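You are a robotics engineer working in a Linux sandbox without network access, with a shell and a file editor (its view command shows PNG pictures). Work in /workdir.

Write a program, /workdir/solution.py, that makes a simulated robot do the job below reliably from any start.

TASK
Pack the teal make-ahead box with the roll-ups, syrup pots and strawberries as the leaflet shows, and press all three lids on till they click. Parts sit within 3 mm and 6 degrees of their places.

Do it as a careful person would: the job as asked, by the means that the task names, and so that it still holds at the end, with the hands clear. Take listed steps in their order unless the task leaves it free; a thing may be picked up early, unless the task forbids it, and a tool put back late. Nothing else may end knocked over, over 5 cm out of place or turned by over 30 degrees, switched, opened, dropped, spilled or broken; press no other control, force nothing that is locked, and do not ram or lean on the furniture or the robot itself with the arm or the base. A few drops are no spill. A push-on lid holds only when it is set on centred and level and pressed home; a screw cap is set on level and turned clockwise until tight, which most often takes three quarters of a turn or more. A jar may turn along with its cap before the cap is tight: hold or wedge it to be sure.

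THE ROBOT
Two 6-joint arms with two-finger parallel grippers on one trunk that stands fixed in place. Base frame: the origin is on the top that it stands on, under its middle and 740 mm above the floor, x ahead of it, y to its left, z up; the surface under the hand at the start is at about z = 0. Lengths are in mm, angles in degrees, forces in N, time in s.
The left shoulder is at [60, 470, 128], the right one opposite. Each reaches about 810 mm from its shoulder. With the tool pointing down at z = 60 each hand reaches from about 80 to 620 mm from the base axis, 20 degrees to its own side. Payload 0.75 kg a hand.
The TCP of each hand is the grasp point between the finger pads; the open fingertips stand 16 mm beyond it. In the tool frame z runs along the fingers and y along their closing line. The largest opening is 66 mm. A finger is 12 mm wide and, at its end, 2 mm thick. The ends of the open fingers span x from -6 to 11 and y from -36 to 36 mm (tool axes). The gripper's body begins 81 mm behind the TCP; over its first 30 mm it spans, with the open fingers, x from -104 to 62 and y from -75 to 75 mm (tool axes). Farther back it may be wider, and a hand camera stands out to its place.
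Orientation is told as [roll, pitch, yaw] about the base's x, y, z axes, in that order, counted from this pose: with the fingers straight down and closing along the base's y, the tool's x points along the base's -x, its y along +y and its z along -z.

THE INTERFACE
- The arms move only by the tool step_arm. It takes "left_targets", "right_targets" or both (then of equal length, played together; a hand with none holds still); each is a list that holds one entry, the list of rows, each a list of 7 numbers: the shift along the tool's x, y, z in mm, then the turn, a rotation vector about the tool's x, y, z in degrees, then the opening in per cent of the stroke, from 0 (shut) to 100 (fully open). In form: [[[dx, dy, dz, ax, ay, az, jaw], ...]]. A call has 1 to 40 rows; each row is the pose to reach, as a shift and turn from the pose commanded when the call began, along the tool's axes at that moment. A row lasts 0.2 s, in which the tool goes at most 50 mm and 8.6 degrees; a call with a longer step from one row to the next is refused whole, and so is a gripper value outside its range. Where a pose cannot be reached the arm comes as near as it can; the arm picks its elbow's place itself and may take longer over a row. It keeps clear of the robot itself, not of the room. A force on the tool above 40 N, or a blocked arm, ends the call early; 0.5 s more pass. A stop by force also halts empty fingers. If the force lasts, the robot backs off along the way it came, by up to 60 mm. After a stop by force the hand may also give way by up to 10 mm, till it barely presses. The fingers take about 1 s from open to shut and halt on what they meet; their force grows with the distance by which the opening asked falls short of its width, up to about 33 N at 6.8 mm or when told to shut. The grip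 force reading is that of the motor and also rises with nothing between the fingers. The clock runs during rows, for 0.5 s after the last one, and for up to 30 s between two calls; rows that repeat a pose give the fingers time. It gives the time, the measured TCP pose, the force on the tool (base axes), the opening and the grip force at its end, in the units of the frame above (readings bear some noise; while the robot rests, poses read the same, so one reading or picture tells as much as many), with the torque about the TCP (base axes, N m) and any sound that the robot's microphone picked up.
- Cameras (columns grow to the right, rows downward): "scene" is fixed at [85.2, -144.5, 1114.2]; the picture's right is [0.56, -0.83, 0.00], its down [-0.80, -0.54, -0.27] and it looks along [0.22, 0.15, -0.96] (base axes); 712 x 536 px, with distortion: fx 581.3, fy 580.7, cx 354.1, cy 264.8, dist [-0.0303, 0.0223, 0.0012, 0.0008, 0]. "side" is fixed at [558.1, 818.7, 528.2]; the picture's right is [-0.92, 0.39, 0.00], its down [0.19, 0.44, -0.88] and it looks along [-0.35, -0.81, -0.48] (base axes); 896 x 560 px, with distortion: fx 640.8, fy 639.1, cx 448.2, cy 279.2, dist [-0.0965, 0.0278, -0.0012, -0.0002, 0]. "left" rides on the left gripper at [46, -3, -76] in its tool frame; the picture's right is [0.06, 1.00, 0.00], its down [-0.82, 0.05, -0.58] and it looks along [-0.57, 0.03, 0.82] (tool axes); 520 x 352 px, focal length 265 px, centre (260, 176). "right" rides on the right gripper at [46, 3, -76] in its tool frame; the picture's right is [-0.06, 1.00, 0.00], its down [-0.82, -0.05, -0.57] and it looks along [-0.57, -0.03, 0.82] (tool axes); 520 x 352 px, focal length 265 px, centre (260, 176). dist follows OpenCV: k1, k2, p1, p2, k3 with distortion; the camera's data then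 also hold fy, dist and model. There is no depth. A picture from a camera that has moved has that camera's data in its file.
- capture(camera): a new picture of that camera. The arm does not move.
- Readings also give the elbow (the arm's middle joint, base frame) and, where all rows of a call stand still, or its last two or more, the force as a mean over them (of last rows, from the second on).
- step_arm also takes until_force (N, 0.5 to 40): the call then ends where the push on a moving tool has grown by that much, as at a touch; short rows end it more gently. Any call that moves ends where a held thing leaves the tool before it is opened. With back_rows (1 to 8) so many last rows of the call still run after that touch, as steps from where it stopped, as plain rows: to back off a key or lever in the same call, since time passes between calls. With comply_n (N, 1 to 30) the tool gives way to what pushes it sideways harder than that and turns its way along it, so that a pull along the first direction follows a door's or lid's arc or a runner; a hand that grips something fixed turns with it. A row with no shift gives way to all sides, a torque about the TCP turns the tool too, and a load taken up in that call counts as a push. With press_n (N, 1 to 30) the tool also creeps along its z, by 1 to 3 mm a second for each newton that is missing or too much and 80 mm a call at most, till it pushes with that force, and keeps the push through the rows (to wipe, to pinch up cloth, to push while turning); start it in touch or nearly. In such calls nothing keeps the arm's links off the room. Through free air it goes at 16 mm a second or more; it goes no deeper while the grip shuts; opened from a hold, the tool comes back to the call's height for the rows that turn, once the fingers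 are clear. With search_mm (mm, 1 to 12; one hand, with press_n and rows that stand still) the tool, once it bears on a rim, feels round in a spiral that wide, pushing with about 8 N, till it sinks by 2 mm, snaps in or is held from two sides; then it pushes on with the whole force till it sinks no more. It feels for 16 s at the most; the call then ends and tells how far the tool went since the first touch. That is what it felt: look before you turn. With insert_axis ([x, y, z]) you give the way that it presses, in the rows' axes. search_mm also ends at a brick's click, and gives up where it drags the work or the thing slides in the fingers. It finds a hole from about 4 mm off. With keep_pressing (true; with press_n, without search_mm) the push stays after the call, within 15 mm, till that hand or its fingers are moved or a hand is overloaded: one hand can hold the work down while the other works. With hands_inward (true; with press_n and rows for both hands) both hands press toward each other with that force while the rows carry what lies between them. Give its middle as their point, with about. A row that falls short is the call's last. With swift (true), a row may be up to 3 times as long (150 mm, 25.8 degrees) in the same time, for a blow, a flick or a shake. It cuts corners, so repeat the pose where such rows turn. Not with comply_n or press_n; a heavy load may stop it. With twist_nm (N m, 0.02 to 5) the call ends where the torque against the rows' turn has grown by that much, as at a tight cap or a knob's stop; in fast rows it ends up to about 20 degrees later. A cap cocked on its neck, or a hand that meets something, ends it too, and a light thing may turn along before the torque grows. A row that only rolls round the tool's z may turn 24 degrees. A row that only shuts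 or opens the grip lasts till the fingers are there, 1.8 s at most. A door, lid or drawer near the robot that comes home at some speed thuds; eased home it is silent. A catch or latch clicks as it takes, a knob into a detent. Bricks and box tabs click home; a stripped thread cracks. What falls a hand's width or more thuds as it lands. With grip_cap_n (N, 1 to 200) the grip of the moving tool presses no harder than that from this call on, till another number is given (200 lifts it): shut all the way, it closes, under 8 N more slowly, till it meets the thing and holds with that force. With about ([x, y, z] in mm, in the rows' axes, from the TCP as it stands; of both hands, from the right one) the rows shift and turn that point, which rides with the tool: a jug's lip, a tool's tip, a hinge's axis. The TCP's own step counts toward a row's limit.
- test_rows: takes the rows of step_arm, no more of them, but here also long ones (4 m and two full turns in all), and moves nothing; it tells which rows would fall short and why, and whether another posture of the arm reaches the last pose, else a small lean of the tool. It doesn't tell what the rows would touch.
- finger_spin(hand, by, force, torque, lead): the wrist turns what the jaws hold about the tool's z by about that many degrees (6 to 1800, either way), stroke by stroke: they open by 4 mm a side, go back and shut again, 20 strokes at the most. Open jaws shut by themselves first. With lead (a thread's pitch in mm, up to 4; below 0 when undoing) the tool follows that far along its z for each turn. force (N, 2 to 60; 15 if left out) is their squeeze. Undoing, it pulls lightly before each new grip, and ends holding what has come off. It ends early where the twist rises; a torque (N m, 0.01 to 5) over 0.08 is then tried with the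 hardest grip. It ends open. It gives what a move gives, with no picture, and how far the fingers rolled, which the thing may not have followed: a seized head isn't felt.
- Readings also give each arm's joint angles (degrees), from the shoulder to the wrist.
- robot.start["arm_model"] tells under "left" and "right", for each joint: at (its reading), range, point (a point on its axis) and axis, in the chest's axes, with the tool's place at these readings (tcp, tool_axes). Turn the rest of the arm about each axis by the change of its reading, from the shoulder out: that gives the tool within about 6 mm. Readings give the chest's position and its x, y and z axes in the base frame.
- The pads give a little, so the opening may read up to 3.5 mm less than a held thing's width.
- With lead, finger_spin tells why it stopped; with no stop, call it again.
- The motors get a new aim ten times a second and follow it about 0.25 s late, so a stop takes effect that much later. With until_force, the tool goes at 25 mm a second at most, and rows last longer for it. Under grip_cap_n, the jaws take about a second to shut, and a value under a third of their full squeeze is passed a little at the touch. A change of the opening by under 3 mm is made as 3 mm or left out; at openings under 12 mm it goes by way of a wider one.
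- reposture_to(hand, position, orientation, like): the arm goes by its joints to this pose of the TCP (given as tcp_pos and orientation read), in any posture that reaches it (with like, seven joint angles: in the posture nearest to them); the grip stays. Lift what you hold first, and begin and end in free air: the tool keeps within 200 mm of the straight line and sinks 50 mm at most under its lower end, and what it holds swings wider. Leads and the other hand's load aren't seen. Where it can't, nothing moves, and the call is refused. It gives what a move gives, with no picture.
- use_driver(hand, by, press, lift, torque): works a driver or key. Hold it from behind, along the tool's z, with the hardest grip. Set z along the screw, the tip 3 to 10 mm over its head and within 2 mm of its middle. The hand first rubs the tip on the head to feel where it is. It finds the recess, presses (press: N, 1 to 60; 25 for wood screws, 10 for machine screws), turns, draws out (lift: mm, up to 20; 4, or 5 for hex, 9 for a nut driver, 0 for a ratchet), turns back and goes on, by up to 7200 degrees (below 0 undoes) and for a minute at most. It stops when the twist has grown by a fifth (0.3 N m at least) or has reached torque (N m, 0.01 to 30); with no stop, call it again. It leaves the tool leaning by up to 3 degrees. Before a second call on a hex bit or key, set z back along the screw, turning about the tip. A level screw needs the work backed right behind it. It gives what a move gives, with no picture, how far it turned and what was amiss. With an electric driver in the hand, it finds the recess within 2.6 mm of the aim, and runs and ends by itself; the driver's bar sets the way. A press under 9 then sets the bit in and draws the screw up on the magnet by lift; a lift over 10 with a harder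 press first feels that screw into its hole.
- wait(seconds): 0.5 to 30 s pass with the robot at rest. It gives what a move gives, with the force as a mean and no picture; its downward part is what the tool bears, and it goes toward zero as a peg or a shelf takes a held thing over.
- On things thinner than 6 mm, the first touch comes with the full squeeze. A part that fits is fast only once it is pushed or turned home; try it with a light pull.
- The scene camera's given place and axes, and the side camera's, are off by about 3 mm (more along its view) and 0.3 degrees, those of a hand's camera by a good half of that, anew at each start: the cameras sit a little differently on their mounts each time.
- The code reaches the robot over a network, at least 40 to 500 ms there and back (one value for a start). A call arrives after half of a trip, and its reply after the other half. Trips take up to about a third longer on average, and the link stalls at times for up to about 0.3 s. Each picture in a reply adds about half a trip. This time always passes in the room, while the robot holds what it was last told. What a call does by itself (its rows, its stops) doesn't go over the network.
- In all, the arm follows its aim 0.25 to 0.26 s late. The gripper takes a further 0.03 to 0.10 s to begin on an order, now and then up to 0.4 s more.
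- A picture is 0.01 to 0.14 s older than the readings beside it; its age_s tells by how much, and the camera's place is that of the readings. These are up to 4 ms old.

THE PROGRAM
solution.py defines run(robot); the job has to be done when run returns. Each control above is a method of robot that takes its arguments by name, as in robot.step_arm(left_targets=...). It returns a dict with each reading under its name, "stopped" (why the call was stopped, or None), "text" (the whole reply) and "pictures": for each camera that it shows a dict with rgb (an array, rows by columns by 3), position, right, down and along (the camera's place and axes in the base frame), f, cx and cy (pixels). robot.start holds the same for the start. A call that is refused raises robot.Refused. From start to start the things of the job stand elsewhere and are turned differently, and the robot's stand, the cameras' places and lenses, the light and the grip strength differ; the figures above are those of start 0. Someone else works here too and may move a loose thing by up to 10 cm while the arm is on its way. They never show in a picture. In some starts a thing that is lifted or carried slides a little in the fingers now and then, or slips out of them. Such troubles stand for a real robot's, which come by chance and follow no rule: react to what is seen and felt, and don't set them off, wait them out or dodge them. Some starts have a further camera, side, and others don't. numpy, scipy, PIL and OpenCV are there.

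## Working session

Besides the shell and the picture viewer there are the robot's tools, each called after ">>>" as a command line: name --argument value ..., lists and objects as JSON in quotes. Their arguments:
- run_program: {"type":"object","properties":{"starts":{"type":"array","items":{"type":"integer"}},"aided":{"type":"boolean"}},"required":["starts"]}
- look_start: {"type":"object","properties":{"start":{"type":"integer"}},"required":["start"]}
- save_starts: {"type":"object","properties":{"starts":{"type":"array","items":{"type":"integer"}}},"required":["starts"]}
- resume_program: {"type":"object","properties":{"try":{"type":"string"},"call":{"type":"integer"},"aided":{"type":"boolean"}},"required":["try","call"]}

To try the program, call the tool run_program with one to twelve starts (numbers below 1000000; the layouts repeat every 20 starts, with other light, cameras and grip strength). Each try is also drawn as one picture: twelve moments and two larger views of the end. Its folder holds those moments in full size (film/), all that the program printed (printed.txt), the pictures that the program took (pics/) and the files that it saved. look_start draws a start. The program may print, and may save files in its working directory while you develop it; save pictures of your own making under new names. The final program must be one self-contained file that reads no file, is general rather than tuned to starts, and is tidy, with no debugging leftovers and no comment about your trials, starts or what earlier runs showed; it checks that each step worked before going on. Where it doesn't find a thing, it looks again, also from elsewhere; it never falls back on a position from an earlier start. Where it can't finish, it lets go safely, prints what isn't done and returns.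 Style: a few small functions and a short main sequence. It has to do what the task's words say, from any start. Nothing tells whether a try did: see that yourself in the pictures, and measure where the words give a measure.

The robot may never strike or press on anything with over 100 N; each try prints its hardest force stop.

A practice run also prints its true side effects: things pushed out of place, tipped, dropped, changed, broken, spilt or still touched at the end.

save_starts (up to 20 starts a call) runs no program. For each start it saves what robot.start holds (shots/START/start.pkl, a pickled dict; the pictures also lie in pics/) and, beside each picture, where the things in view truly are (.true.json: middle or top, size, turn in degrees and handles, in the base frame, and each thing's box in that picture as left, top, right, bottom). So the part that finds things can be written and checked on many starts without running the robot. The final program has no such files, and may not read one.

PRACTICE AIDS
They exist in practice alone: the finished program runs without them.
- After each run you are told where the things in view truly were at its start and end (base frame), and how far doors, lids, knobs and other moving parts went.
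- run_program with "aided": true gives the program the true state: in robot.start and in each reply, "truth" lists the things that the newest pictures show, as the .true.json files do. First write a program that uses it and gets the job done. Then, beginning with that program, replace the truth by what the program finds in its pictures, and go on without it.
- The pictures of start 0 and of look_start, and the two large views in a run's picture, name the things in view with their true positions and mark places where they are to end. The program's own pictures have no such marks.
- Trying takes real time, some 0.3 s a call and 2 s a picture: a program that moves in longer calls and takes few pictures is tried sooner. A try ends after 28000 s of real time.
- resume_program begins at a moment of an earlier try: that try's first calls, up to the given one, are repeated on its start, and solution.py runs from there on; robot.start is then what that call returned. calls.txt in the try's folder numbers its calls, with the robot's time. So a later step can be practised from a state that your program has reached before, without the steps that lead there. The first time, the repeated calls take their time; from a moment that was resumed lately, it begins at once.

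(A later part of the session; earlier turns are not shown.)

```bash
cd /workdir && cat dev/src/c_parts.py dev/src/d_belief.py
```

```text
# ---------------------------------------------------------------- the parts
# A part's origin is the middle of its underside, a roll-up's is on its axis.
# The box's x points to its pot end.

SIGNS = (-1, 1)
TRAY_FLOOR = 4.3


def box_solids():
    solids = wall(rounded(114.8, 93, 6.8, [(-3.2, 0), (0, 3.2), (0, 55.2), (-0.8, 56), (-2.2, 56),
                                           (-3, 55.2), (-3, 0.5)]))
    ring = wall(rounded(21.65, 21.65, 21.65, [(0, 1), (0, 10.9), (-2.15, 10.9), (-2.15, 1)], 4))
    for s in SIGNS:
        solids += [block((17, 58), (s * y - 1.43, s * y + 1.43), (1, 13)) for y in (20.55, 73.55)]
        solids += [block((56.6, 59.4), (s * 19.4, s * 74.7), (1, 13.01))]
        solids += [block((9 + k * 2.6, 9 + k * 5.45), (s * 83.3, s * 91), (1, 42.5)) for k in SIGNS]
        solids += [block((106, 113), (s * 2.6, s * 5.45), (1, 42.5))]
        solids += [piece + (83.5, s * 47, 0) for piece in ring]
    return solids + [block((-112.3, 112.3), (-90.5, 90.5), (0.6, 3))]


def divider_solids(half, ribs):
    plate = np.r_[block((4.7 - half, half - 4.7), (-2, 2), [0]), block((-half, half), (-2, 2), (4.7, 46))]
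    return [plate] + [block((s * 2.6, s * 5.5), (-6, 6), (0.2, 38.5)) for s in SIGNS if ribs]


def rack_solids():
    solids = [block((-54, 54), (-86, 86), (0, 3)), block((-29.8, 29.8), (-1.8, 1.8), (1, 40))]
    for s in SIGNS:
        for k in SIGNS:
            solids += [block((s * 50.9, s * 53.9), (k * 12, k * 79), (1, 12))]
            solids += [block((s * 31.2, s * 36.9), (k * y - 1.85, k * y + 1.85), (1, 15))
                       for y in (10.5, 41.65, 48.6, 79.7)]
    return solids


def roll_solids():
    profile = [(10.7, -47.6), (12.8, -44.8), (12.8, 44.8), (10.7, 47.6)]
    return [lathe(profile)[:, [2, 0, 1]]]


def pot_solids():
    collar = rounded(21.4, 21.4, 21.4, [(0, 26.5), (0, 33), (-1.9, 33), (-1.9, 26.5)], 6)
    return [lathe([(18.3, 0), (19.4, 26.6)])] + wall(collar)


def berry_solids():
    profile = [(7.4, -18.5), (11.1, -17.5), (15.1, -12), (16.6, -5), (15.4, 2), (13.2, 9), (9.7, 16),
               (5.6, 22), (1.5, 23.6)]
    lying = level(-0.5, -0.3, 14.2, -9.3) @ pose(turn=(0, 24.2, 0))
    return [carried(lying, lathe(profile, 24)[:, [2, 0, 1]])]


def handle_solids():
    return [np.vstack(rounded(34.8, 7.8, 2, [(0, 12), (0, 25.3), (-1.7, 27)], 2))]


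def tray_solids():
    rim = [(-1, 0), (0, 3), (0, 9.5), (-1, 10.5), (-2.5, 10.5), (-3.5, 9.5), (-4, 0.2)]
    return wall(rounded(160, 155, 14, rim)) + [np.vstack(rounded(158, 153, 12, [(0, 0.1), (0, TRAY_FLOOR)]))]


def both_fingers(finger, opening):
    return [(np.array(finger) + (0, opening / 2, 0)) * (1, s, 1) for s in SIGNS]


PAD = (3, 0, 16)          # the middle of the fingertips, in the tool's frame
FINGER_OUTLINE = [(8.75, 0, 16), (-1.5, 0, 16), (23.2, 36.7, -60), (-29.85, 7.9, -62)]
FINGER = np.r_[block((-1.5, 8.75), (0, 1.5), [16]), block((-18, 18), (1, 18.5), [-24]),
               block((-28, 29), (2.5, 26), [-48]), block((-22, 22), (3, 26), [-78])]
HAND = [block((-22, 22), (-75, 75), (-105, -78.5)), block((-35, 25), (-30, 30), (-240, -100)),
        block((-104, -30), (-32, 32), (-150, -101))]
CAMERA = block((30, 70), (-24, 24), (-100, -62))
HAND_SKIN = Shape(HAND + [CAMERA], 25).points


@lru_cache
def hand_shape(opening):
    return Shape(both_fingers(FINGER, opening) + HAND + [CAMERA], 5)


def contrast(more, less, gain):
    """A tint that tells how much the colour channels 'more' outweigh the channels 'less'."""
    def tint(colours):
        a, b = colours[..., more].mean(-1), colours[..., less].mean(-1)
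        return gain * (a - b) / (a + b + 20)
    return tint


def teal(colours):
    return np.clip(contrast([1, 2], [0], 5)(colours), -0.1, 1)


def white(colours):
    return np.log(colours.min(-1) + 20)


def bright(colours):
    return 2 * white(colours)


def golden(colours):
    red, green, blue = np.moveaxis(colours, -1, 0)
    hue = (green - blue) / (abs(red - blue) + 3) + 0.3 * blue / (red + 5)
    return np.clip(np.minimum(WARM(colours), 7.5 * (hue - 0.45)), -0.3, 2)


def yellow(colours):
    red, green, blue = np.moveaxis(colours, -1, 0)
    return np.clip(4 * np.minimum(2 * green - red - blue, red - blue) / (green + 20), -0.1, 2.5)


def black(colours):
    return np.clip((110 - colours.max(-1)) / 50, 0, 1)


WARM, COOL, RED = contrast([0], [2], 2.5), contrast([2], [0], 4), contrast([0], [1], 2.5)
TEAL_RANGE = ((160, 200), (0.36, 2), (20, 999))
WHITE_RANGE = ((-99, 999), (-1, 0.36), (105, 999))
ROUND, HALVES = range(0, 360, 15), (0, 180)


@dataclass(eq=False)
class Kind:
    """A kind of thing: how it looks, and how it is held."""

    name: str
    count: int
    solids: list
    tints: list               # functions of colour, one of which falls across its silhouette
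    colours: list             # bounds of hue, saturation and value
    coloured: int = 1         # so many of the first solids show those colours
    rim: float = 0            # the radius of a round rim by which it is told sooner than by colour
    clear: tuple = ()         # further solids, which are milky and show no sure outline
    turns: tuple = HALVES     # the turns about z that leave it the same
    twins: tuple = (0,)       # the turns at which it looks much alike
    holds: tuple = ()         # x, y, z where the fingers may close on it, and the yaw of their closing line from y
    past: float = 0           # how far the fingertips go past that point
    width: float = 0          # between the fingers
    squeeze: float = 200      # N
    leans: tuple = ((0, 0),)  # how the tool may lean, sideways and backward
    soft: bool = False        # it flattens in the grip
    vague: float = 0          # the share by which its size may seem to differ
    swing: tuple = (0.3, 2.5, 0.3)  # how far it is apt to turn between the fingers, in the tool's axes
    axes: tuple = (0, 2)      # those of its axes whose direction can be seen

    def __post_init__(self):
        self.shape = Shape(self.solids)
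        self.body = Shape([*self.solids, *self.clear]) if self.clear else self.shape
        self.bottom, self.top = self.body.bounds[[0, -1], 2]

    def doubt(self, shift, rise, tilt):
        """A covariance of its pose, with a yaw that moves its ends about as far as the shift."""
        yaw = 0 if self.turns is ROUND else np.degrees(0.8 * shift / abs(self.shape.bounds[:, :2]).max())
        return variances(shift, shift, rise, tilt, tilt, yaw + 0.1)

    def grips(self):
        """The poses in which the tool can hold it, apart from those that its symmetry gives."""
        spins = HALVES if len(self.turns) == 1 else [0]
        return [level(*hold) @ level(yaw=spin) @ pose(turn=(*lean, 0)) @ DOWN
                @ pose((-PAD[0], 0, self.past - PAD[2]))
                for hold, spin, lean in product(self.holds, spins, self.leans)]

    def encloses(self, other, T):
        """Whether the middle of another kind of thing at T lies within its bounds."""
        middle, bounds = carried(T, other.shape.bounds.mean(0)), self.body.bounds
        return (abs(middle - bounds.mean(0)) < np.ptp(bounds, axis=0) / 2 + 2).all()

    def fills(self, opening):
        """Whether fingers that have shut to this opening hold it."""
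        return max(1.5, self.width - 8) < opening < self.width + 3


TRAY = Kind("tray", 2, tray_solids(), [COOL], [((-99, 999), (-1, 0.35), (35, 999))], coloured=16, twins=(0, 90))
BOX = Kind("box", 1, box_solids(), [teal], [TEAL_RANGE], coloured=16, turns=(0,), twins=HALVES, vague=0.006,
           holds=[(-113.3, 0, 42, 90), (-14, 91.5, 42), (-14, -91.5, 42)], past=12, width=3, swing=(3, 3, 1))
LID = Kind("box lid", 1, handle_solids(), [teal], [TEAL_RANGE],
           clear=[block((-118.5, 118.5), (-96.5, 96.5), (0, 12))],
           holds=[(0, 0, 21)], past=4, width=15.6, leans=[(0, lean) for lean in (0, -14, 14)])
RACK = Kind("rack", 1, rack_solids(), [WARM], [((17, 31), (0.5, 2), (90, 999))],
            holds=[(0, 0, 30)], past=10, width=3.6)
LONG = Kind("long divider", 1, divider_solids(88.5, True), [white], [WHITE_RANGE],
            holds=[(0, 0, 32)], past=6, width=12, leans=[(0, lean) for lean in (0, -20, 20)])
SHORT = Kind("short divider", 1, divider_solids(50, False), [white], [WHITE_RANGE],
             holds=[(0, 0, 37)], past=10, width=4, leans=[(0, lean) for lean in (0, -20, 20)])
ROLL = Kind("roll-up", 4, roll_solids(), [golden], [((27, 40), (0.56, 2), (40, 999))], axes=(0,),
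            holds=[(-12, 0, 0)], past=5, width=25.6, squeeze=4, soft=True, vague=0.015,
            leans=[(lean, 0) for lean in (0, -11, 11, -17, 17)])
CAP = Kind("pot lid", 2, [lathe([(24.1, 0), (24.1, 10.5)])], [yellow], [((39, 62), (0.52, 2), (60, 999))],
           turns=ROUND, axes=(2,), holds=[(0, 0, 6)], past=3.5, width=48, squeeze=8,
           leans=[(0, lean) for lean in (0, 12, 24)])
BERRY = Kind("strawberry", 2, berry_solids(), [RED], [((-15, 12), (0.5, 2), (30, 999))],
             turns=(0,), twins=range(0, 360, 30), axes=(0,),
             holds=[(0, 0, 11, 90)], past=4.5, width=43, squeeze=5, swing=(1, 0, 1), vague=0.025,
             leans=[(0, lean) for lean in (0, -10, 10)])
POT = Kind("syrup pot", 2, pot_solids(), [contrast([0], [1], 5), bright],
           [((8, 29), (0.25, 2), (40, 999)), WHITE_RANGE],     # glare may turn the syrup white
           rim=20, turns=ROUND, axes=(2,), holds=[(0, 0, 29.5)], past=7, width=42, squeeze=8)
KINDS = [TRAY, BOX, LID, RACK, ROLL, CAP, BERRY, LONG, SHORT, POT]


# ---------------------------------------------------------------- what is where

class Belief:
    """A Kalman filter over the poses of cameras and things and the errors of the arms."""

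    def __init__(self):
        self.links, self.doubt = [], np.zeros((0, 0))

    def add(self, link, doubt):
        self.links.append(link)
        self.doubt = block_diag(self.doubt, doubt)
        return slice(len(self.doubt) - len(doubt), len(self.doubt))

    def between(self, camera, thing):
        """The thing's pose in the camera, its slopes in the filter's state, and its covariance."""
        place = thing.place()
        J = thing.slopes(place) - camera.slopes(place)
        T = inv(camera.place()) @ place
        shake = adjoint(inv(T)) @ variances(0.2, 0.2, 0.3, 0.05, 0.05, 0.05) @ adjoint(inv(T)).T
        misfit = variances(*[norm(T[:3, 3]) / 1200] * 3, 0.1, 0.1, 0.1)
        misfit[:3, :3] += np.outer(inv(T)[:3, 3], inv(T)[:3, 3]) * thing.vague ** 2
        return T, J, J @ self.doubt @ J.T + shake + misfit

    def update(self, camera, thing, fit):
        so_far = np.zeros(len(self.doubt))
        for _ in range(3):
            T, J, spread = self.between(camera, thing)
            gain = self.doubt @ J.T @ inv(np.eye(6) + fit.information @ spread)
            total = gain @ (fit.information @ (twist(inv(T) @ fit.pose) + J @ so_far) + fit.pull)
            for link in self.links:
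                link.correct((total - so_far)[link.span])
            so_far = total
        self.doubt -= gain @ fit.information @ J @ self.doubt
        self.doubt = (self.doubt + self.doubt.T) / 2


class Link:
    """A frame with an uncertain pose, fixed in the room or riding on a parent link."""

    def __init__(self, belief, T, doubt, parent=None, vague=0):
        self.belief, self.pose, self.parent, self.vague = belief, T, parent, vague
        self.span = belief.add(self, doubt)

    def place(self):
        return self.parent.place() @ self.pose if self.parent else self.pose

    def ancestors(self):
        return [self.parent, *self.parent.ancestors()] if self.parent else []

    def own_slopes(self):
        return np.eye(6)

    def slopes(self, frame):
        """How a frame that rides on this link moves with the filter's state."""
        J = self.parent.slopes(frame) if self.parent else np.zeros((6, len(self.belief.doubt)))
        J[:, self.span] = adjoint(inv(frame) @ self.place()) @ self.own_slopes()
        return J

    def correct(self, step):
        self.pose = nudged(self.pose, step)

    def loosen(self, doubt):
        self.belief.doubt[self.span, self.span] += doubt

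    def restart(self, T, doubt, parent=None):
        self.pose, self.parent = T, parent
        self.belief.doubt[self.span] = self.belief.doubt[:, self.span] = 0
        self.loosen(doubt)
```

```bash
cd /workdir && cat dev/src/a_geometry.py dev/src/b_vision.py; cat dev/dbg.py
```

```text
"""Packs the make-ahead box as its leaflet shows and presses the three lids on.

The scene camera finds the things; the hand cameras measure them by matching
outlines of known shapes. The same pictures calibrate the arms, whose motor
readings are some degrees off. Lengths are in mm, angles in degrees.
"""
from collections import namedtuple
from contextlib import suppress
from dataclasses import dataclass
from functools import lru_cache
from itertools import islice, product

import cv2
import numpy as np
from numpy.linalg import inv, norm
from scipy import ndimage
from scipy.linalg import block_diag
from scipy.signal import fftconvolve
from scipy.spatial import ConvexHull
from scipy.spatial.transform import Rotation


# ---------------------------------------------------------------- geometry

def pose(place=(0, 0, 0), turn=(0, 0, 0)):
    """A 4 x 4 pose from a place and a rotation vector."""
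    T = np.eye(4)
    T[:3, :3] = cv2.Rodrigues(np.radians(np.asarray(turn, float)))[0]
    T[:3, 3] = place
    return T


def level(x=0, y=0, z=0, yaw=0):
    return pose((x, y, z), (0, 0, yaw))


def twist(T):
    """The place and the rotation vector of a pose, as six numbers."""
    return np.r_[T[:3, 3], Rotation.from_matrix(T[:3, :3]).as_rotvec(degrees=True)]


def nudged(T, step):
    return T @ pose(step[:3], step[3:])


DOWN = pose(turn=(0, 180, 0))


def raised(T, height):
    return level(z=height) @ T


def adjoint(T):
    """Turns small steps of the frame T into steps of the frame that T is told in."""
    R = T[:3, :3]
    return np.block([[R, np.radians(np.cross(T[:3, 3], R, axisb=0, axisc=0))], [0 * R, R]])


def heading(T):
    return np.degrees(np.arctan2(T[1, 0], T[0, 0]))


def upright(T, z=None):
    """The level pose with the same place and heading, or else at this height."""
    return level(T[0, 3], T[1, 3], T[2, 3] if z is None else z, heading(T))


def apart(A, B):
    """The distance between two poses, seen from above."""
    return norm(A[:2, 3] - B[:2, 3])


def wrap(angle, period=360):
    return (angle + period / 2) % period - period / 2


def carried(T, points):
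    return np.asarray(points, float) @ T[:3, :3].T + T[:3, 3]


def variances(*spreads):
    return np.diag(np.square(np.array(spreads, float)))


def block(xs, ys, zs):
    return np.array([(x, y, z) for x in xs for y in ys for z in zs], float)


def lathe(profile, sides=32):
    """The corners of a round solid from its (radius, height) profile."""
    a = np.arange(sides) * 2 * np.pi / sides
    return np.vstack([np.c_[r * np.cos(a), r * np.sin(a), np.full(sides, z)] for r, z in profile])


def rounded(x, y, radius, profile, steps=3):
    """Copies of an (outset, height) profile round a rectangle with round corners."""
    out, z = np.array(profile, float).T
    loop = []
    for k, (sx, sy) in enumerate([(1, 1), (-1, 1), (-1, -1), (1, -1)]):
        for a in (k + np.linspace(0, 1, steps + 1)) * np.pi / 2:
            loop.append(np.c_[sx * (x - radius) + (radius + out) * np.cos(a),
                              sy * (y - radius) + (radius + out) * np.sin(a), z])
    return loop


def wall(loop):
    """The convex pieces between neighbouring profiles of a closed loop."""
    return [np.r_[a, b] for a, b in zip(loop, loop[1:] + loop[:1]) if norm(a - b) > 1e-6]


class Shape:
    """A union of convex solids, with sample points along its edges."""

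    def __init__(self, solids, spacing=3.0):
        hulls = [ConvexHull(points) for points in solids]
        self.corners = [h.points[h.vertices] for h in hulls]
        self.planes = [np.unique(h.equations.round(5), axis=0) for h in hulls]
        every = np.vstack(self.corners)
        self.bounds = block(*zip(every.min(0), every.max(0)))
        samples = []
        for k, hull in enumerate(hulls):
            rows = self._edge_samples(hull, spacing)
            for planes in self.planes[:k] + self.planes[k + 1:]:
                rows = rows[(rows[:, :3] @ planes[:, :3].T + planes[:, 3]).max(1) > 0.02]
            samples.append(rows)
        samples = np.vstack(samples)
        self.points, self.along, self.face_a, self.face_b = np.split(samples[:, :12], 4, axis=1)
        self.length, self.broad_a, self.broad_b = samples[:, 12], samples[:, 13] > 20, samples[:, 14] > 20
        self.sharp = (self.face_a * self.face_b).sum(1) < 0.6

    @staticmethod
    def _edge_samples(hull, spacing):
        rows, normals = [], hull.equations[:, :3]
        for i, triangle in enumerate(hull.simplices):
            for corner, j in enumerate(hull.neighbors[i]):
                if j > i and normals[i] @ normals[j] < 0.9999:
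                    a, b = hull.points[np.delete(triangle, corner)]
                    size = norm(b - a)
                    n = max(1, round(size / spacing))
                    breadths = norm(np.cross(hull.points[hull.simplices[[i, j]]] - a, b - a), axis=2).max(1) / size
                    rows += [[*(a + (b - a) * (m + 0.5) / n), *(b - a) / size,
                              *normals[i], *normals[j], size / n, *breadths] for m in range(n)]
        return np.array(rows)

    @staticmethod
    def _near(seen, rays, grow):
        """Which rays pass through the rectangle round these points of a camera's frame."""
        if seen[:, 2].min() < 5:
            return np.full(len(rays), seen[:, 2].max() > 5)
        flat, margin = seen[:, :2] / seen[:, 2:], (2 * abs(grow) + 0.1) / seen[:, 2].min()
        return ((rays[:, :2] > flat.min(0) - margin) & (rays[:, :2] < flat.max(0) + margin)).all(1)

    def depth(self, T, rays, grow=0.0):
        """How deep the rays (x, y, 1) of a camera go before they meet the shape at T."""
        depth, back = np.full(len(rays), np.inf), inv(T)
        if not self._near(carried(T, self.bounds), rays, grow).any():
            return depth
        origin, ways = back[:3, 3], rays @ back[:3, :3].T
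        for corners, planes in zip(self.corners, self.planes):
            near = self._near(carried(T, corners), rays, grow)
            if near.any():
                slope = ways[near] @ planes[:, :3].T + 1e-12
                t = -(planes[:, :3] @ origin + planes[:, 3] - grow) / slope
                enter, leave = np.where(slope < 0, t, 0).max(1), np.where(slope > 0, t, np.inf).min(1)
                depth[near] = np.minimum(depth[near], np.where(enter < leave, enter, np.inf))
        return depth

    def gap(self, points):
        """About how far the nearest of these points is from the shape, up to 15; negative inside."""
        low, high = self.bounds[0] - 15, self.bounds[-1] + 15
        points = points[((points > low) & (points < high)).all(1)]
        return min((points @ planes[:, :3].T + planes[:, 3]).max(1).min(initial=15) for planes in self.planes)


# ---------------------------------------------------------------- pictures

GRAZE = 0.3
WOOD = np.array([190, 152, 110])
WOOD_RANGE = ((18, 46), (0.25, 0.58), (60, 252))


def in_range(image, bounds):
    """From 0 to 1: whether colours lie within soft bounds of hue, saturation and value."""
    hsv = cv2.cvtColor(image.astype(np.float32), cv2.COLOR_RGB2HSV)
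    hsv[..., 0] = (hsv[..., 0] + 60) % 360 - 60
    low, high = np.array(bounds, float).T
    return np.clip(np.minimum(hsv - low, high - hsv) / (4, 0.12, 50) + 0.5, 0, 1).prod(-1)


class View:
    """A picture without distortion."""

    def __init__(self, picture):
        rgb = picture["rgb"]
        self.focal = picture["f"]
        self.centre = np.array([picture["cx"], picture["cy"]]) - 0.5
        if picture.get("dist") is not None:
            u, v = self.centre
            given = np.array([[self.focal, 0, u], [0, picture["fy"], v], [0, 0, 1]])
            ideal = np.array([[self.focal, 0, u], [0, self.focal, v], [0, 0, 1]])
            rgb = cv2.undistort(rgb, given, np.array(picture["dist"], float), None, ideal)
        self.image = cv2.GaussianBlur(rgb.astype(np.float32), (0, 0), 0.6)
        self.size = np.array(rgb.shape[1::-1])
        turn = Rotation.from_matrix(np.c_[picture["right"], picture["down"], picture["along"]])
        self.told_pose = pose(picture["position"], turn.as_rotvec(degrees=True))

    def pixels(self, points):
        return points[..., :2] / points[..., 2:] * self.focal + self.centre

    def rays(self, pixels):
        return np.c_[(pixels - self.centre) / self.focal, np.ones(len(pixels))]

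    def holds(self, pixels):
        return ((pixels > 3) & (pixels < self.size - 4)).all(-1)

    def colours(self, pixels):
        return cv2.remap(self.image, pixels.astype(np.float32), None, cv2.INTER_LINEAR,
                         borderMode=cv2.BORDER_REPLICATE)

    def likeness(self, bounds):
        """How well each pixel lies in a colour range, with the table top as a white card."""
        wood = in_range(self.image, WOOD_RANGE) > 0.5
        gain = WOOD / np.median(self.image[wood], axis=0) if wood.mean() > 0.03 else 1
        return in_range(self.image * gain, bounds)


class Outline:
    """The edges of a shape that a view shows, given the shape's pose T in the camera."""

    def __init__(self, view, shape, T, covers=()):
        points, turn = carried(T, shape.points), T[:3, :3]
        rays = points @ turn / norm(points, axis=1, keepdims=True)
        a, b = -(shape.face_a * rays).sum(1), -(shape.face_b * rays).sum(1)
        drawn = np.where(shape.sharp, (a > 0) | (b > 0), a * b < 0)
        # A broad face at a grazing angle mirrors what lies beyond it, so its far edge does not show.
        mirror = (np.maximum(a, b) < GRAZE) & np.where(a > b, shape.broad_a, shape.broad_b)
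        i = np.flatnonzero(drawn & ~mirror & (points[:, 2] > 20))
        i = i[view.holds(view.pixels(points[i]))]
        for cover, place, grow in [*covers, (shape, T, -0.1)]:
            i = i[cover.depth(place, points[i] / points[i, 2:], grow) > points[i, 2] - 0.3]
        points, self.index = points[i], i
        self.pixels, self.play = view.pixels(points), 0.3 * view.focal / points[:, 2]
        step = view.pixels(points + 0.1 * shape.along[i] @ turn.T) - self.pixels + 1e-9
        self.tangent = step / norm(step, axis=1, keepdims=True)
        self.normal = self.tangent @ [[0, 1], [-1, 0]]
        inside = [np.isfinite(shape.depth(T, view.rays(self.pixels + s * self.normal))) for s in (0.6, -0.6)]
        self.normal[inside[0]] *= -1
        self.outer = inside[0] != inside[1]
        self.weight = np.minimum(10 * norm(step, axis=1) * shape.length[i], 6) * np.where(self.outer, 1, 0.3)
        pull = np.c_[self.normal, -(self.normal * points[:, :2]).sum(1) / points[:, 2]]
        pull = pull * view.focal / points[:, 2:] @ turn
        self.slopes = np.c_[pull, np.radians(np.cross(shape.points[i], pull))]

    def evidence(self, view, tints, reach):
        """Where edges cross each sample's normal, and how much each looks like the shape's."""
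        steps = np.arange(-2 * reach - 6, 2 * reach + 7) / 2
        line = self.pixels[:, None] + steps[:, None] * self.normal[:, None]
        strips = [view.colours(line + s * self.tangent[:, None]) for s in (-1, 0, 1)]
        colour = sum(strips) / 3
        scale = ndimage.uniform_filter1d(colour.mean(2), 9, axis=1) + 40
        change = norm(np.roll(colour, -1, 1) - np.roll(colour, 1, 1), axis=2) / scale
        sideways = norm(strips[2] - strips[0], axis=2) / scale / 2
        before, after = np.roll(change, 1, 1), np.roll(change, -1, 1)
        peak = (change > before) & (change >= after) & (abs(steps) <= reach)
        offset = steps + peak * 0.25 * (before - after) / np.minimum(before - 2 * change + after, -1e-6)
        hues = np.array([tint(colour) for tint in tints])
        drop = np.clip((np.roll(hues, 4, 2) - np.roll(hues, -4, 2)).max(0), -0.2, 0.8)
        likeness = np.where(self.outer[:, None], 0.2 + drop, 0.6)
        return offset, peak * likeness * change ** 2 / (change ** 2 + 4 * sideways ** 2 + 0.04 ** 2)


def best_guess(outline, strength, doubt, reach):
    """The step of pose, among those that the doubt allows, that lays most samples on edges."""
    random = np.random.default_rng(0)
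    rows, middle = np.arange(len(strength))[:, None], strength.shape[1] // 2
    mean, spread, firmness = np.zeros(6), doubt, inv(doubt)
    for blur in np.geomspace(max(reach / 5, 1.5), 0.8, 6):
        field = np.minimum(ndimage.gaussian_filter1d(strength, 2 * blur, axis=1) * 5 * blur, 1)
        guesses = random.multivariate_normal(mean, spread, 600, check_valid="ignore")
        columns = np.clip(np.rint(2 * outline.slopes @ guesses.T).astype(int) + middle, 0, 2 * middle)
        score = 0.1 * outline.weight @ field[rows, columns] - 0.5 * (guesses @ firmness * guesses).sum(1)
        best = guesses[np.argsort(score)[-30:]]
        mean, spread = best[-8:].mean(0), 1.5 * np.cov(best.T)
    return mean


Fit = namedtuple("Fit", "pose information pull share score length surprise")


def match(view, shape, tints, T, doubt, covers=()):
    """Lays a shape on its edges, starting from T with the covariance doubt.

    Gives the pose, the information and the pull that the edges have on it, and how much
    they confirm of the silhouette (share) and of the whole length of edges in view (score);
    None if little is in view.
    """
    expected, firmness = T, inv(doubt)
    for stage in range(4):
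        outline = Outline(view, shape, T, covers)
        if outline.weight.sum() < 25:
            return None
        J = outline.slopes
        if stage == 0:
            reach = int(np.clip(3 * np.sqrt(np.percentile((J @ doubt * J).sum(1), 80)), 3, 60))
            T = nudged(T, best_guess(outline, outline.evidence(view, tints, reach)[1], doubt, reach))
            continue
        offset, strength = outline.evidence(view, tints, 7)
        step, so_far = np.zeros(6), twist(inv(expected) @ T)
        for blur in np.geomspace(2.5 / stage, 0.6, 6):
            miss, width = offset - (J @ step)[:, None], np.hypot(blur, outline.play)
            vote = strength * np.exp(-0.5 * (miss / width[:, None]) ** 2)
            total = vote.sum(1)
            weight = outline.weight * total / (total + 0.15) / (15 * width ** 2)
            information = J.T @ (J * weight[:, None])
            pull = J.T @ (weight * (vote * miss).sum(1) / (total + 1e-9))
            step += np.linalg.solve(information + firmness, pull - firmness @ (so_far + step))
        T = nudged(T, step)
    confirmed = np.minimum(total / np.where(outline.outer, 0.6, 0.45), 1)
    share, score = (np.average(confirmed, weights=outline.weight * k + 1e-6) for k in (outline.outer, 1))
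    shift = twist(inv(expected) @ T)
    return Fit(T, information, firmness @ shift, share, score, outline.weight.sum(), shift @ firmness @ shift)


CELL = 2.5
TABLE = np.stack(np.meshgrid(np.arange(-40, 600, CELL), np.arange(-620, 660, CELL), indexing="ij"), -1)
OPEN_TABLE = (TABLE[..., 0] < 540) & (norm(TABLE, axis=2) > 130)


def footprint(solids, yaw):
    """A pattern that is positive under the solids and negative round them."""
    corners = [carried(level(yaw=yaw), solid)[:, 1::-1] / CELL for solid in solids]
    half = int(abs(np.vstack(corners)).max()) + 7

    def filled(groups):
        mask = np.zeros((2 * half + 1, 2 * half + 1), np.uint8)
        for points in groups:
            cv2.fillConvexPoly(mask, cv2.convexHull(np.rint((points + half) * 8).astype(np.int32)), 1, shift=3)
        return mask

    inside, distance = filled(corners), ndimage.distance_transform_edt(1 - filled([np.vstack(corners)]))
    round_it = (distance > 1) & (distance < 5)
    return (inside / inside.sum() - round_it / round_it.sum()).astype(np.float32)


def roundness(plan, radius):
    """Up to 1: how much of a circle round each cell the edges of a picture follow."""
    slopes = cv2.Sobel(plan, -1, 1, 0) + 1j * cv2.Sobel(plan, -1, 0, 1)
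    edges = (slopes ** 2).sum(-1)
    edges /= abs(edges) + (0.5 * plan.mean(-1) + 20) ** 2
    steps = np.arange(-12, 13) * CELL
    ways = steps + 1j * steps[:, None]
    ring = np.exp(-((abs(ways) - radius) / CELL) ** 2 - 2j * np.angle(ways))
    return fftconvolve(edges, ring / abs(ring).sum(), "same").real


def likely_places(view, camera, kind):
    """Where a kind of thing stands out in its colour or by its round rim: (x, y, yaw), the likeliest first."""
    solids = kind.solids[:kind.coloured]
    corners = np.vstack(solids)
    likeness = np.max([view.likeness(colour) for colour in kind.colours], axis=0)
    layers, plans = np.dstack([kind.tints[0](view.image), likeness]).astype(np.float32), []
    for z in [kind.top] if kind.rim else np.linspace(corners[:, 2].min(), corners[:, 2].max(), 5)[2:]:
        seen = carried(inv(camera), np.dstack([TABLE, np.full(TABLE.shape[:2], z + 3 - kind.bottom)]))
        pixels = view.pixels(np.maximum(seen, (-np.inf, -np.inf, 1))).astype(np.float32)
        plans.append(cv2.remap(layers, pixels, None, cv2.INTER_LINEAR, borderMode=cv2.BORDER_REPLICATE))
    plan = np.mean(plans, axis=0)
    yaws = [0] if len(kind.turns) > 2 else np.arange(0, 180, np.degrees(5 / abs(corners[:, :2]).max()))
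    patterns = [footprint(solids, yaw) for yaw in yaws]
    coloured = plan[..., 1] * (view.holds(pixels) & OPEN_TABLE)
    scores = np.array([cv2.filter2D(coloured, -1, pattern.clip(0)) for pattern in patterns])
    if kind.rim:
        scores = (roundness(view.colours(pixels), kind.rim) - 0.4) * np.clip(2.5 * scores, 0, 1)
    else:
        scores *= [cv2.filter2D(plan.sum(-1), -1, pattern) for pattern in patterns]
    best, room = scores.max(0), max(13, int(np.ptp(corners[:, :2], axis=0).min() / CELL))
    peaks = np.argwhere((best == ndimage.maximum_filter(best, room)) & (best > 0.04))
    peaks = sorted(map(tuple, peaks), key=lambda cell: -best[cell])
    return [(*TABLE[i, j], yaws[scores[:, i, j].argmax()]) for i, j in peaks]


# ================================================================ development only
import os, pickle, time, builtins, traceback
np.set_printoptions(precision=2, suppress=True, linewidth=200)
NAMES = {'make-ahead box': BOX, 'long divider': LONG, 'short divider': SHORT, 'roll-up rack': RACK, 'french toast roll-up': ROLL,
         'syrup pot': POT, 'syrup pot lid': CAP, 'garnish strawberry': BERRY, 'make-ahead box lid': LID}
DBG = dict(n=0, log=[], fits=[], truth=None, room=None, calls=0, reply=None)
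LOGF = open(os.environ.get('TRACE', 'trace.txt'), 'w')
def say(*a, **k): builtins.print(*a, file=LOGF, **k); LOGF.flush()
def print(*a): builtins.print(*a); say('\nPRINT', *a)
def truth_of(r):
    t = r.get('truth')
    return None if t is None else (t['things'] if isinstance(t, dict) else t)
def true_pose(t):
    k = NAMES[t['name']]
    return level(t['centre'][0], t['centre'][1], t['centre'][2] - (k.top + k.bottom) / 2, t['yaw'])
def show(T): return '(%.1f %.1f %.1f | %.1f tilt %.1f)' % (*T[:3, 3], heading(T), np.degrees(np.arccos(min(1, abs(T[2, 2])))))
def packed(r):
    r = dict(r); r['pictures'] = {n: {**p, 'rgb': cv2.imencode('.png', p['rgb'][:, :, ::-1])[1]} for n, p in r.get('pictures', {}).items()}
    return r
class Spy:
    def __init__(s, r): s.r = r; s.Refused = r.Refused; s.start = r.start; DBG['log'].append(dict(kind='start', r=packed(r.start)))
    def step_arm(s, **k):
        DBG['calls'] += 1; DBG['reply'] = r = s.r.step_arm(**k); DBG['log'].append(dict(kind='step', k=k, r=packed(r))); return r
    def capture(s, camera):
        DBG['calls'] += 1; r = s.r.capture(camera=camera); DBG['truth'] = truth_of(r); q = packed(r); DBG['pic'] = q['pictures'][camera]
        DBG['log'].append(dict(kind='capture', camera=camera, r=q)); return r
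_send = Arm.send
def send(self, aims, **o):
    try: _send(self, aims, **o)
    finally:
        r = DBG['reply']; s = self.side
        extra = [l for l in r['text'].split('\n') if l and not l.startswith(('left_', 'right_', 'chest', 'clock', 'stops so far', 'left joints', 'right joints'))]
        say(f"\n  #{DBG['calls']} t={r['clock']:.0f} {s[0]} {show(self.pose)} o{self.opening} F{r[s + '_contact_force']} g{r[s + '_grasp_force']}", o or '', r['stopped'] or '', extra or '', end='')
        DBG['log'].append(dict(kind='move', side=s, r={k: v for k, v in r.items() if k not in ('pictures', 'truth')}, aim=self.aim, way=self.way.copy(), pose=self.pose))
Arm.send = send
_move = Arm.move
def move(self, *goals, **o):
    _move(self, *goals, **o); say(' miss', self.miss(goals[-1]).round(1), end=''); DBG['log'][-1]['goal'] = goals[-1]; DBG['log'][-1]['opt'] = o
Arm.move = move
_measure = Room.measure
_fit = Room.fit
def fit(self, *a):
    f = _fit(self, *a); DBG.setdefault('each', []).append(f); return f
Room.fit = fit
def measure(self, shot, thing, slacks=()):
    DBG['each'] = []; before = thing.place(); ok = _measure(self, shot, thing, slacks)
    each = ' '.join('-' if f is None else '%.2f/%.2f/%.0f' % (f.share, f.score, f.surprise) for f in DBG['each'])
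    if ok is not None or slacks or DBG['each'][0]: DBG['fits'].append((thing, ok, twist(inv(before) @ thing.place()), each if slacks or not ok else ''))
    return ok
Room.measure = measure
def record(self, name):
    cam = self.cameras[name]
    jpg = DBG['pic']['rgb']
    DBG['log'].append(dict(kind='look', n=DBG['n'], name=name, png=jpg, pic={k: v for k, v in DBG['pic'].items() if k != 'rgb'}, cam=cam.place(), truth=DBG['truth'],
                           things=[(t.kind.name, t.place(), t.parent.side if isinstance(t.parent, Arm) else None, {f[0]: f[1] for f in DBG['fits']}.get(t)) for t in self.known()],
                           arms={s: (a.place(), a.opening, a.angles, a.errors, self.cameras[s].pose) for s, a in self.arms.items()}))
_look = Room.look
def look(self, name, *a, **k):
    DBG['fits'] = []; t0 = time.process_time(); lost = [t for t in a if not t.known]; out = _look(self, name, *a, **k); DBG['n'] += 1
    cam = self.cameras[name]; txt = []
    for thing, ok, d, focus in DBG['fits']:
        s = f"{thing.kind.name}{'' if ok else ' NO' if ok is not None else ' ??'}" + (f' <{focus}>' if focus else '')
        if abs(d).max() > 1.2: s += ' d' + str(d.round(1))
        c = [true_pose(t) for t in DBG['truth'] or [] if NAMES.get(t['name']) is thing.kind]
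        if c and ok:
            P = thing.place(); T = min(c, key=lambda T: norm(T[:3, 3] - P[:3, 3])); e = P[:3, 3] - T[:3, 3]
            y = 0 if thing.kind.turns is ROUND else wrap(heading(P) - heading(T), 360 / len(thing.kind.turns))
            if abs(e).max() > 3 or abs(y) > 2.5: s += ' ERR(%.1f %.1f %.1f|%.1f)' % (*e, y)
        if s != thing.kind.name: txt.append(s)
    txt += [f"SOUGHT {t.kind.name} {show(t.place()) if t.known else 'MISSING'}" for t in lost]
    say(f"\nLOOK {DBG['n']} #{DBG['calls']} {name} {time.process_time() - t0:.1f}s:", '; '.join(txt), end='')
    record(self, name)
    return out
Room.look = look
_cal = Room.calibrate_arm
def cal(self, arm):
    DBG['fits'] = []; scores = []; f0 = Room.fit
    def spy(s, *a): f = f0(s, *a); scores.append('-' if f is None else '%.2f/%.2f/%.0f' % (f.share, f.score, f.surprise)); return f
    Room.fit = spy
    try: ok = _cal(self, arm)
    finally: Room.fit = f0
    DBG['n'] += 1; say(f"\nLOOK {DBG['n']} #{DBG['calls']} {arm.side} 0s: CAL <{ok} {' '.join(scores)}>", end=''); record(self, arm.side)
    return ok
Room.calibrate_arm = cal
def _wrap(name):
    f = globals()[name]
    def g(*a, **k):
        say(f"\n-- {name}", *[x.kind.name for x in a if isinstance(x, (Seat, Thing))], *[x.side for x in a if isinstance(x, Arm)], end='')
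        return f(*a, **k)
    globals()[name] = g
for _n in ('fill', 'approach', 'grasp', 'shift', 'carry', 'insert', 'let_go', 'press', 'recover'): _wrap(_n)
_lower = lower
def lower(room, arm, seat, turn, height):
    _lower(room, arm, seat, turn, height); say(' OFF', seat.offset().round(1), end='')
_filled = Seat.filled
def filled(self, margin=0):
    ok = _filled(self, margin)
    if margin and ok: return ok
    say(f"\nCHECK {self.kind.name} {ok} offset {self.offset()} tries {self.tries} rel {twist(inv(self.place()) @ self.thing.place()).round(1)}", end='')
    B = [true_pose(t) for t in DBG['truth'] or [] if t['name'] == 'make-ahead box']
    c = [t for t in DBG['truth'] or [] if NAMES.get(t['name']) is self.kind]
    if B and c and self.base and self.tries:
        t = min(c, key=lambda t: norm(t['centre'] - self.thing.place()[:3, 3])); say(' TRUE in box', show(inv(B[0]) @ true_pose(t)), t['tilt'], end='')
    return ok
Seat.filled = filled
_run = run
def run(robot):
    try: _run(Spy(robot))
    except Exception: print(traceback.format_exc())
    finally: pickle.dump(DBG['log'], open(os.environ.get('LOG', 'log.pkl'), 'wb'))
```

```bash
cd /workdir && ls; ls start0 start0/pics; ls w | head -100; ls runs 2>/dev/null | tail -30; cat dev/score.py
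```

```text
dev
pics
runs
shots
solution.py
start0
trace.txt
w
start0:
pics

start0/pics:
000_left.json
000_left.png
000_right.json
000_right.png
000_scene.json
000_scene.png
000_side.json
000_side.png
T12.pkl
a.png
a_old.py
b_old.py
berry185.npy
berry260.npy
box12.pkl
c0.txt
c1.txt
cal_029_start41.pkl
cal_029_start43.pkl
cal_029_start46.pkl
cal_029_start50.pkl
cal_029_start52.pkl
cal_029_start53.pkl
cal_029_start54.pkl
cal_029_start55.pkl
cal_029_start56.pkl
cal_029_start57.pkl
cases.pkl
e.py
e1.py
e2.py
e3.py
e4.py
e5.py
end_026_start14.pkl
end_026_start16.pkl
end_026_start18.pkl
end_026_start19.pkl
end_026_start21.pkl
end_026_start27.pkl
end_026_start32.pkl
end_026_start5.pkl
end_027_start16.pkl
end_027_start18.pkl
end_027_start27.pkl
end_027_start29.pkl
end_027_start32.pkl
end_027_start34.pkl
end_027_start42.pkl
end_027_start47.pkl
end_028_start38.pkl
end_028_start41.pkl
end_028_start43.pkl
end_028_start44.pkl
end_028_start45.pkl
end_028_start46.pkl
end_028_start48.pkl
end_028_start50.pkl
end_028_start51.pkl
end_028_start53.pkl
end_029_start41.pkl
end_029_start43.pkl
end_029_start46.pkl
end_029_start50.pkl
end_029_start52.pkl
end_029_start53.pkl
end_029_start54.pkl
end_029_start55.pkl
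end_029_start56.pkl
end_029_start57.pkl
fits_004.pkl
fits_006.pkl
fits_008.pkl
fits_010.pkl
fits_016.pkl
h1.txt
h2.txt
holds.pkl
kin12.pkl
kin12b.pkl
kin13.pkl
kin13b.pkl
lag2.npy
lag3.pkl
layouts.txt
lib.py
log.pkl
o1.txt
o2.txt
p3_0.pkl
p3_1.pkl
pots.pkl
pots2.pkl
recall.pkl
recall.txt
rollcol.pkl
rolls.pkl
s.png
s1.png
s1.txt
s2.txt
scene.txt
scenes0.png
scenes1.png
scenes2.png
scenes3.png
scenes4.png
seen.pkl
028_start38
028_start41
028_start43
028_start44
028_start45
028_start46
028_start48
028_start50
028_start51
028_start53
029_start41
029_start43
029_start46
029_start50
029_start52
029_start53
029_start54
029_start55
029_start56
029_start57
030_start43
030_start58
030_start59
030_start60
030_start61
030_start62
030_start63
030_start64
030_start65
030_start66
"""score.py RUNPREFIX: end errors of the parts in the box's frame, from the last truth of an aided run"""
import sys; a=sys.argv[1:]; sys.argv=['x']; exec(open('/workdir/dev/lv.py').read().split("if __name__")[0])
G={'long divider':[(9,0,90)],'short divider':[(61.5,0,0)],'roll-up rack':[(-54,0,0)],'french toast roll-up':[(-54,y,0) for y in (64.15,-64.15,26.1,-26.1)],'syrup pot':[(83.5,47,None),(83.5,-47,None)],
   'syrup pot lid':[(83.5,47,None),(83.5,-47,None)],'garnish strawberry':[(36.8,47,90),(36.8,-47,90)],'make-ahead box lid':[(0,0,0)]}
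for pat in a:
  for f in sorted(glob.glob(f'/workdir/runs/{pat}*/log.pkl')):
    run=f.split('/')[-2]; L=[l for l in looks(run).values() if l['truth'] and any(t['name']=='make-ahead box' for t in l['truth'])]
    if not L: continue
    l=max(L[-6:],key=lambda l:len(l['truth'])); b=[t for t in l['truth'] if t['name']=='make-ahead box'][0]; B=inv(level(*b['centre'],b['yaw'])); s=''
    for n,gs in G.items():
        s+=' '+n.split()[-1][:5]+':'
        for t in l['truth']:
            if t['name']==n:
                p=carried(B,t['centre']); g=min(gs,key=lambda g:norm(p[:2]-g[:2])); e=norm(p[:2]-g[:2]); y=0 if g[2] is None else wrap(t['yaw']-b['yaw']-g[2],180)
                s+=' %.1f'%e+('/%.0f°'%y if abs(y)>3.5 else '')+('!' if e>2.7 or abs(y)>5.5 else '')
    print(run,s)
```

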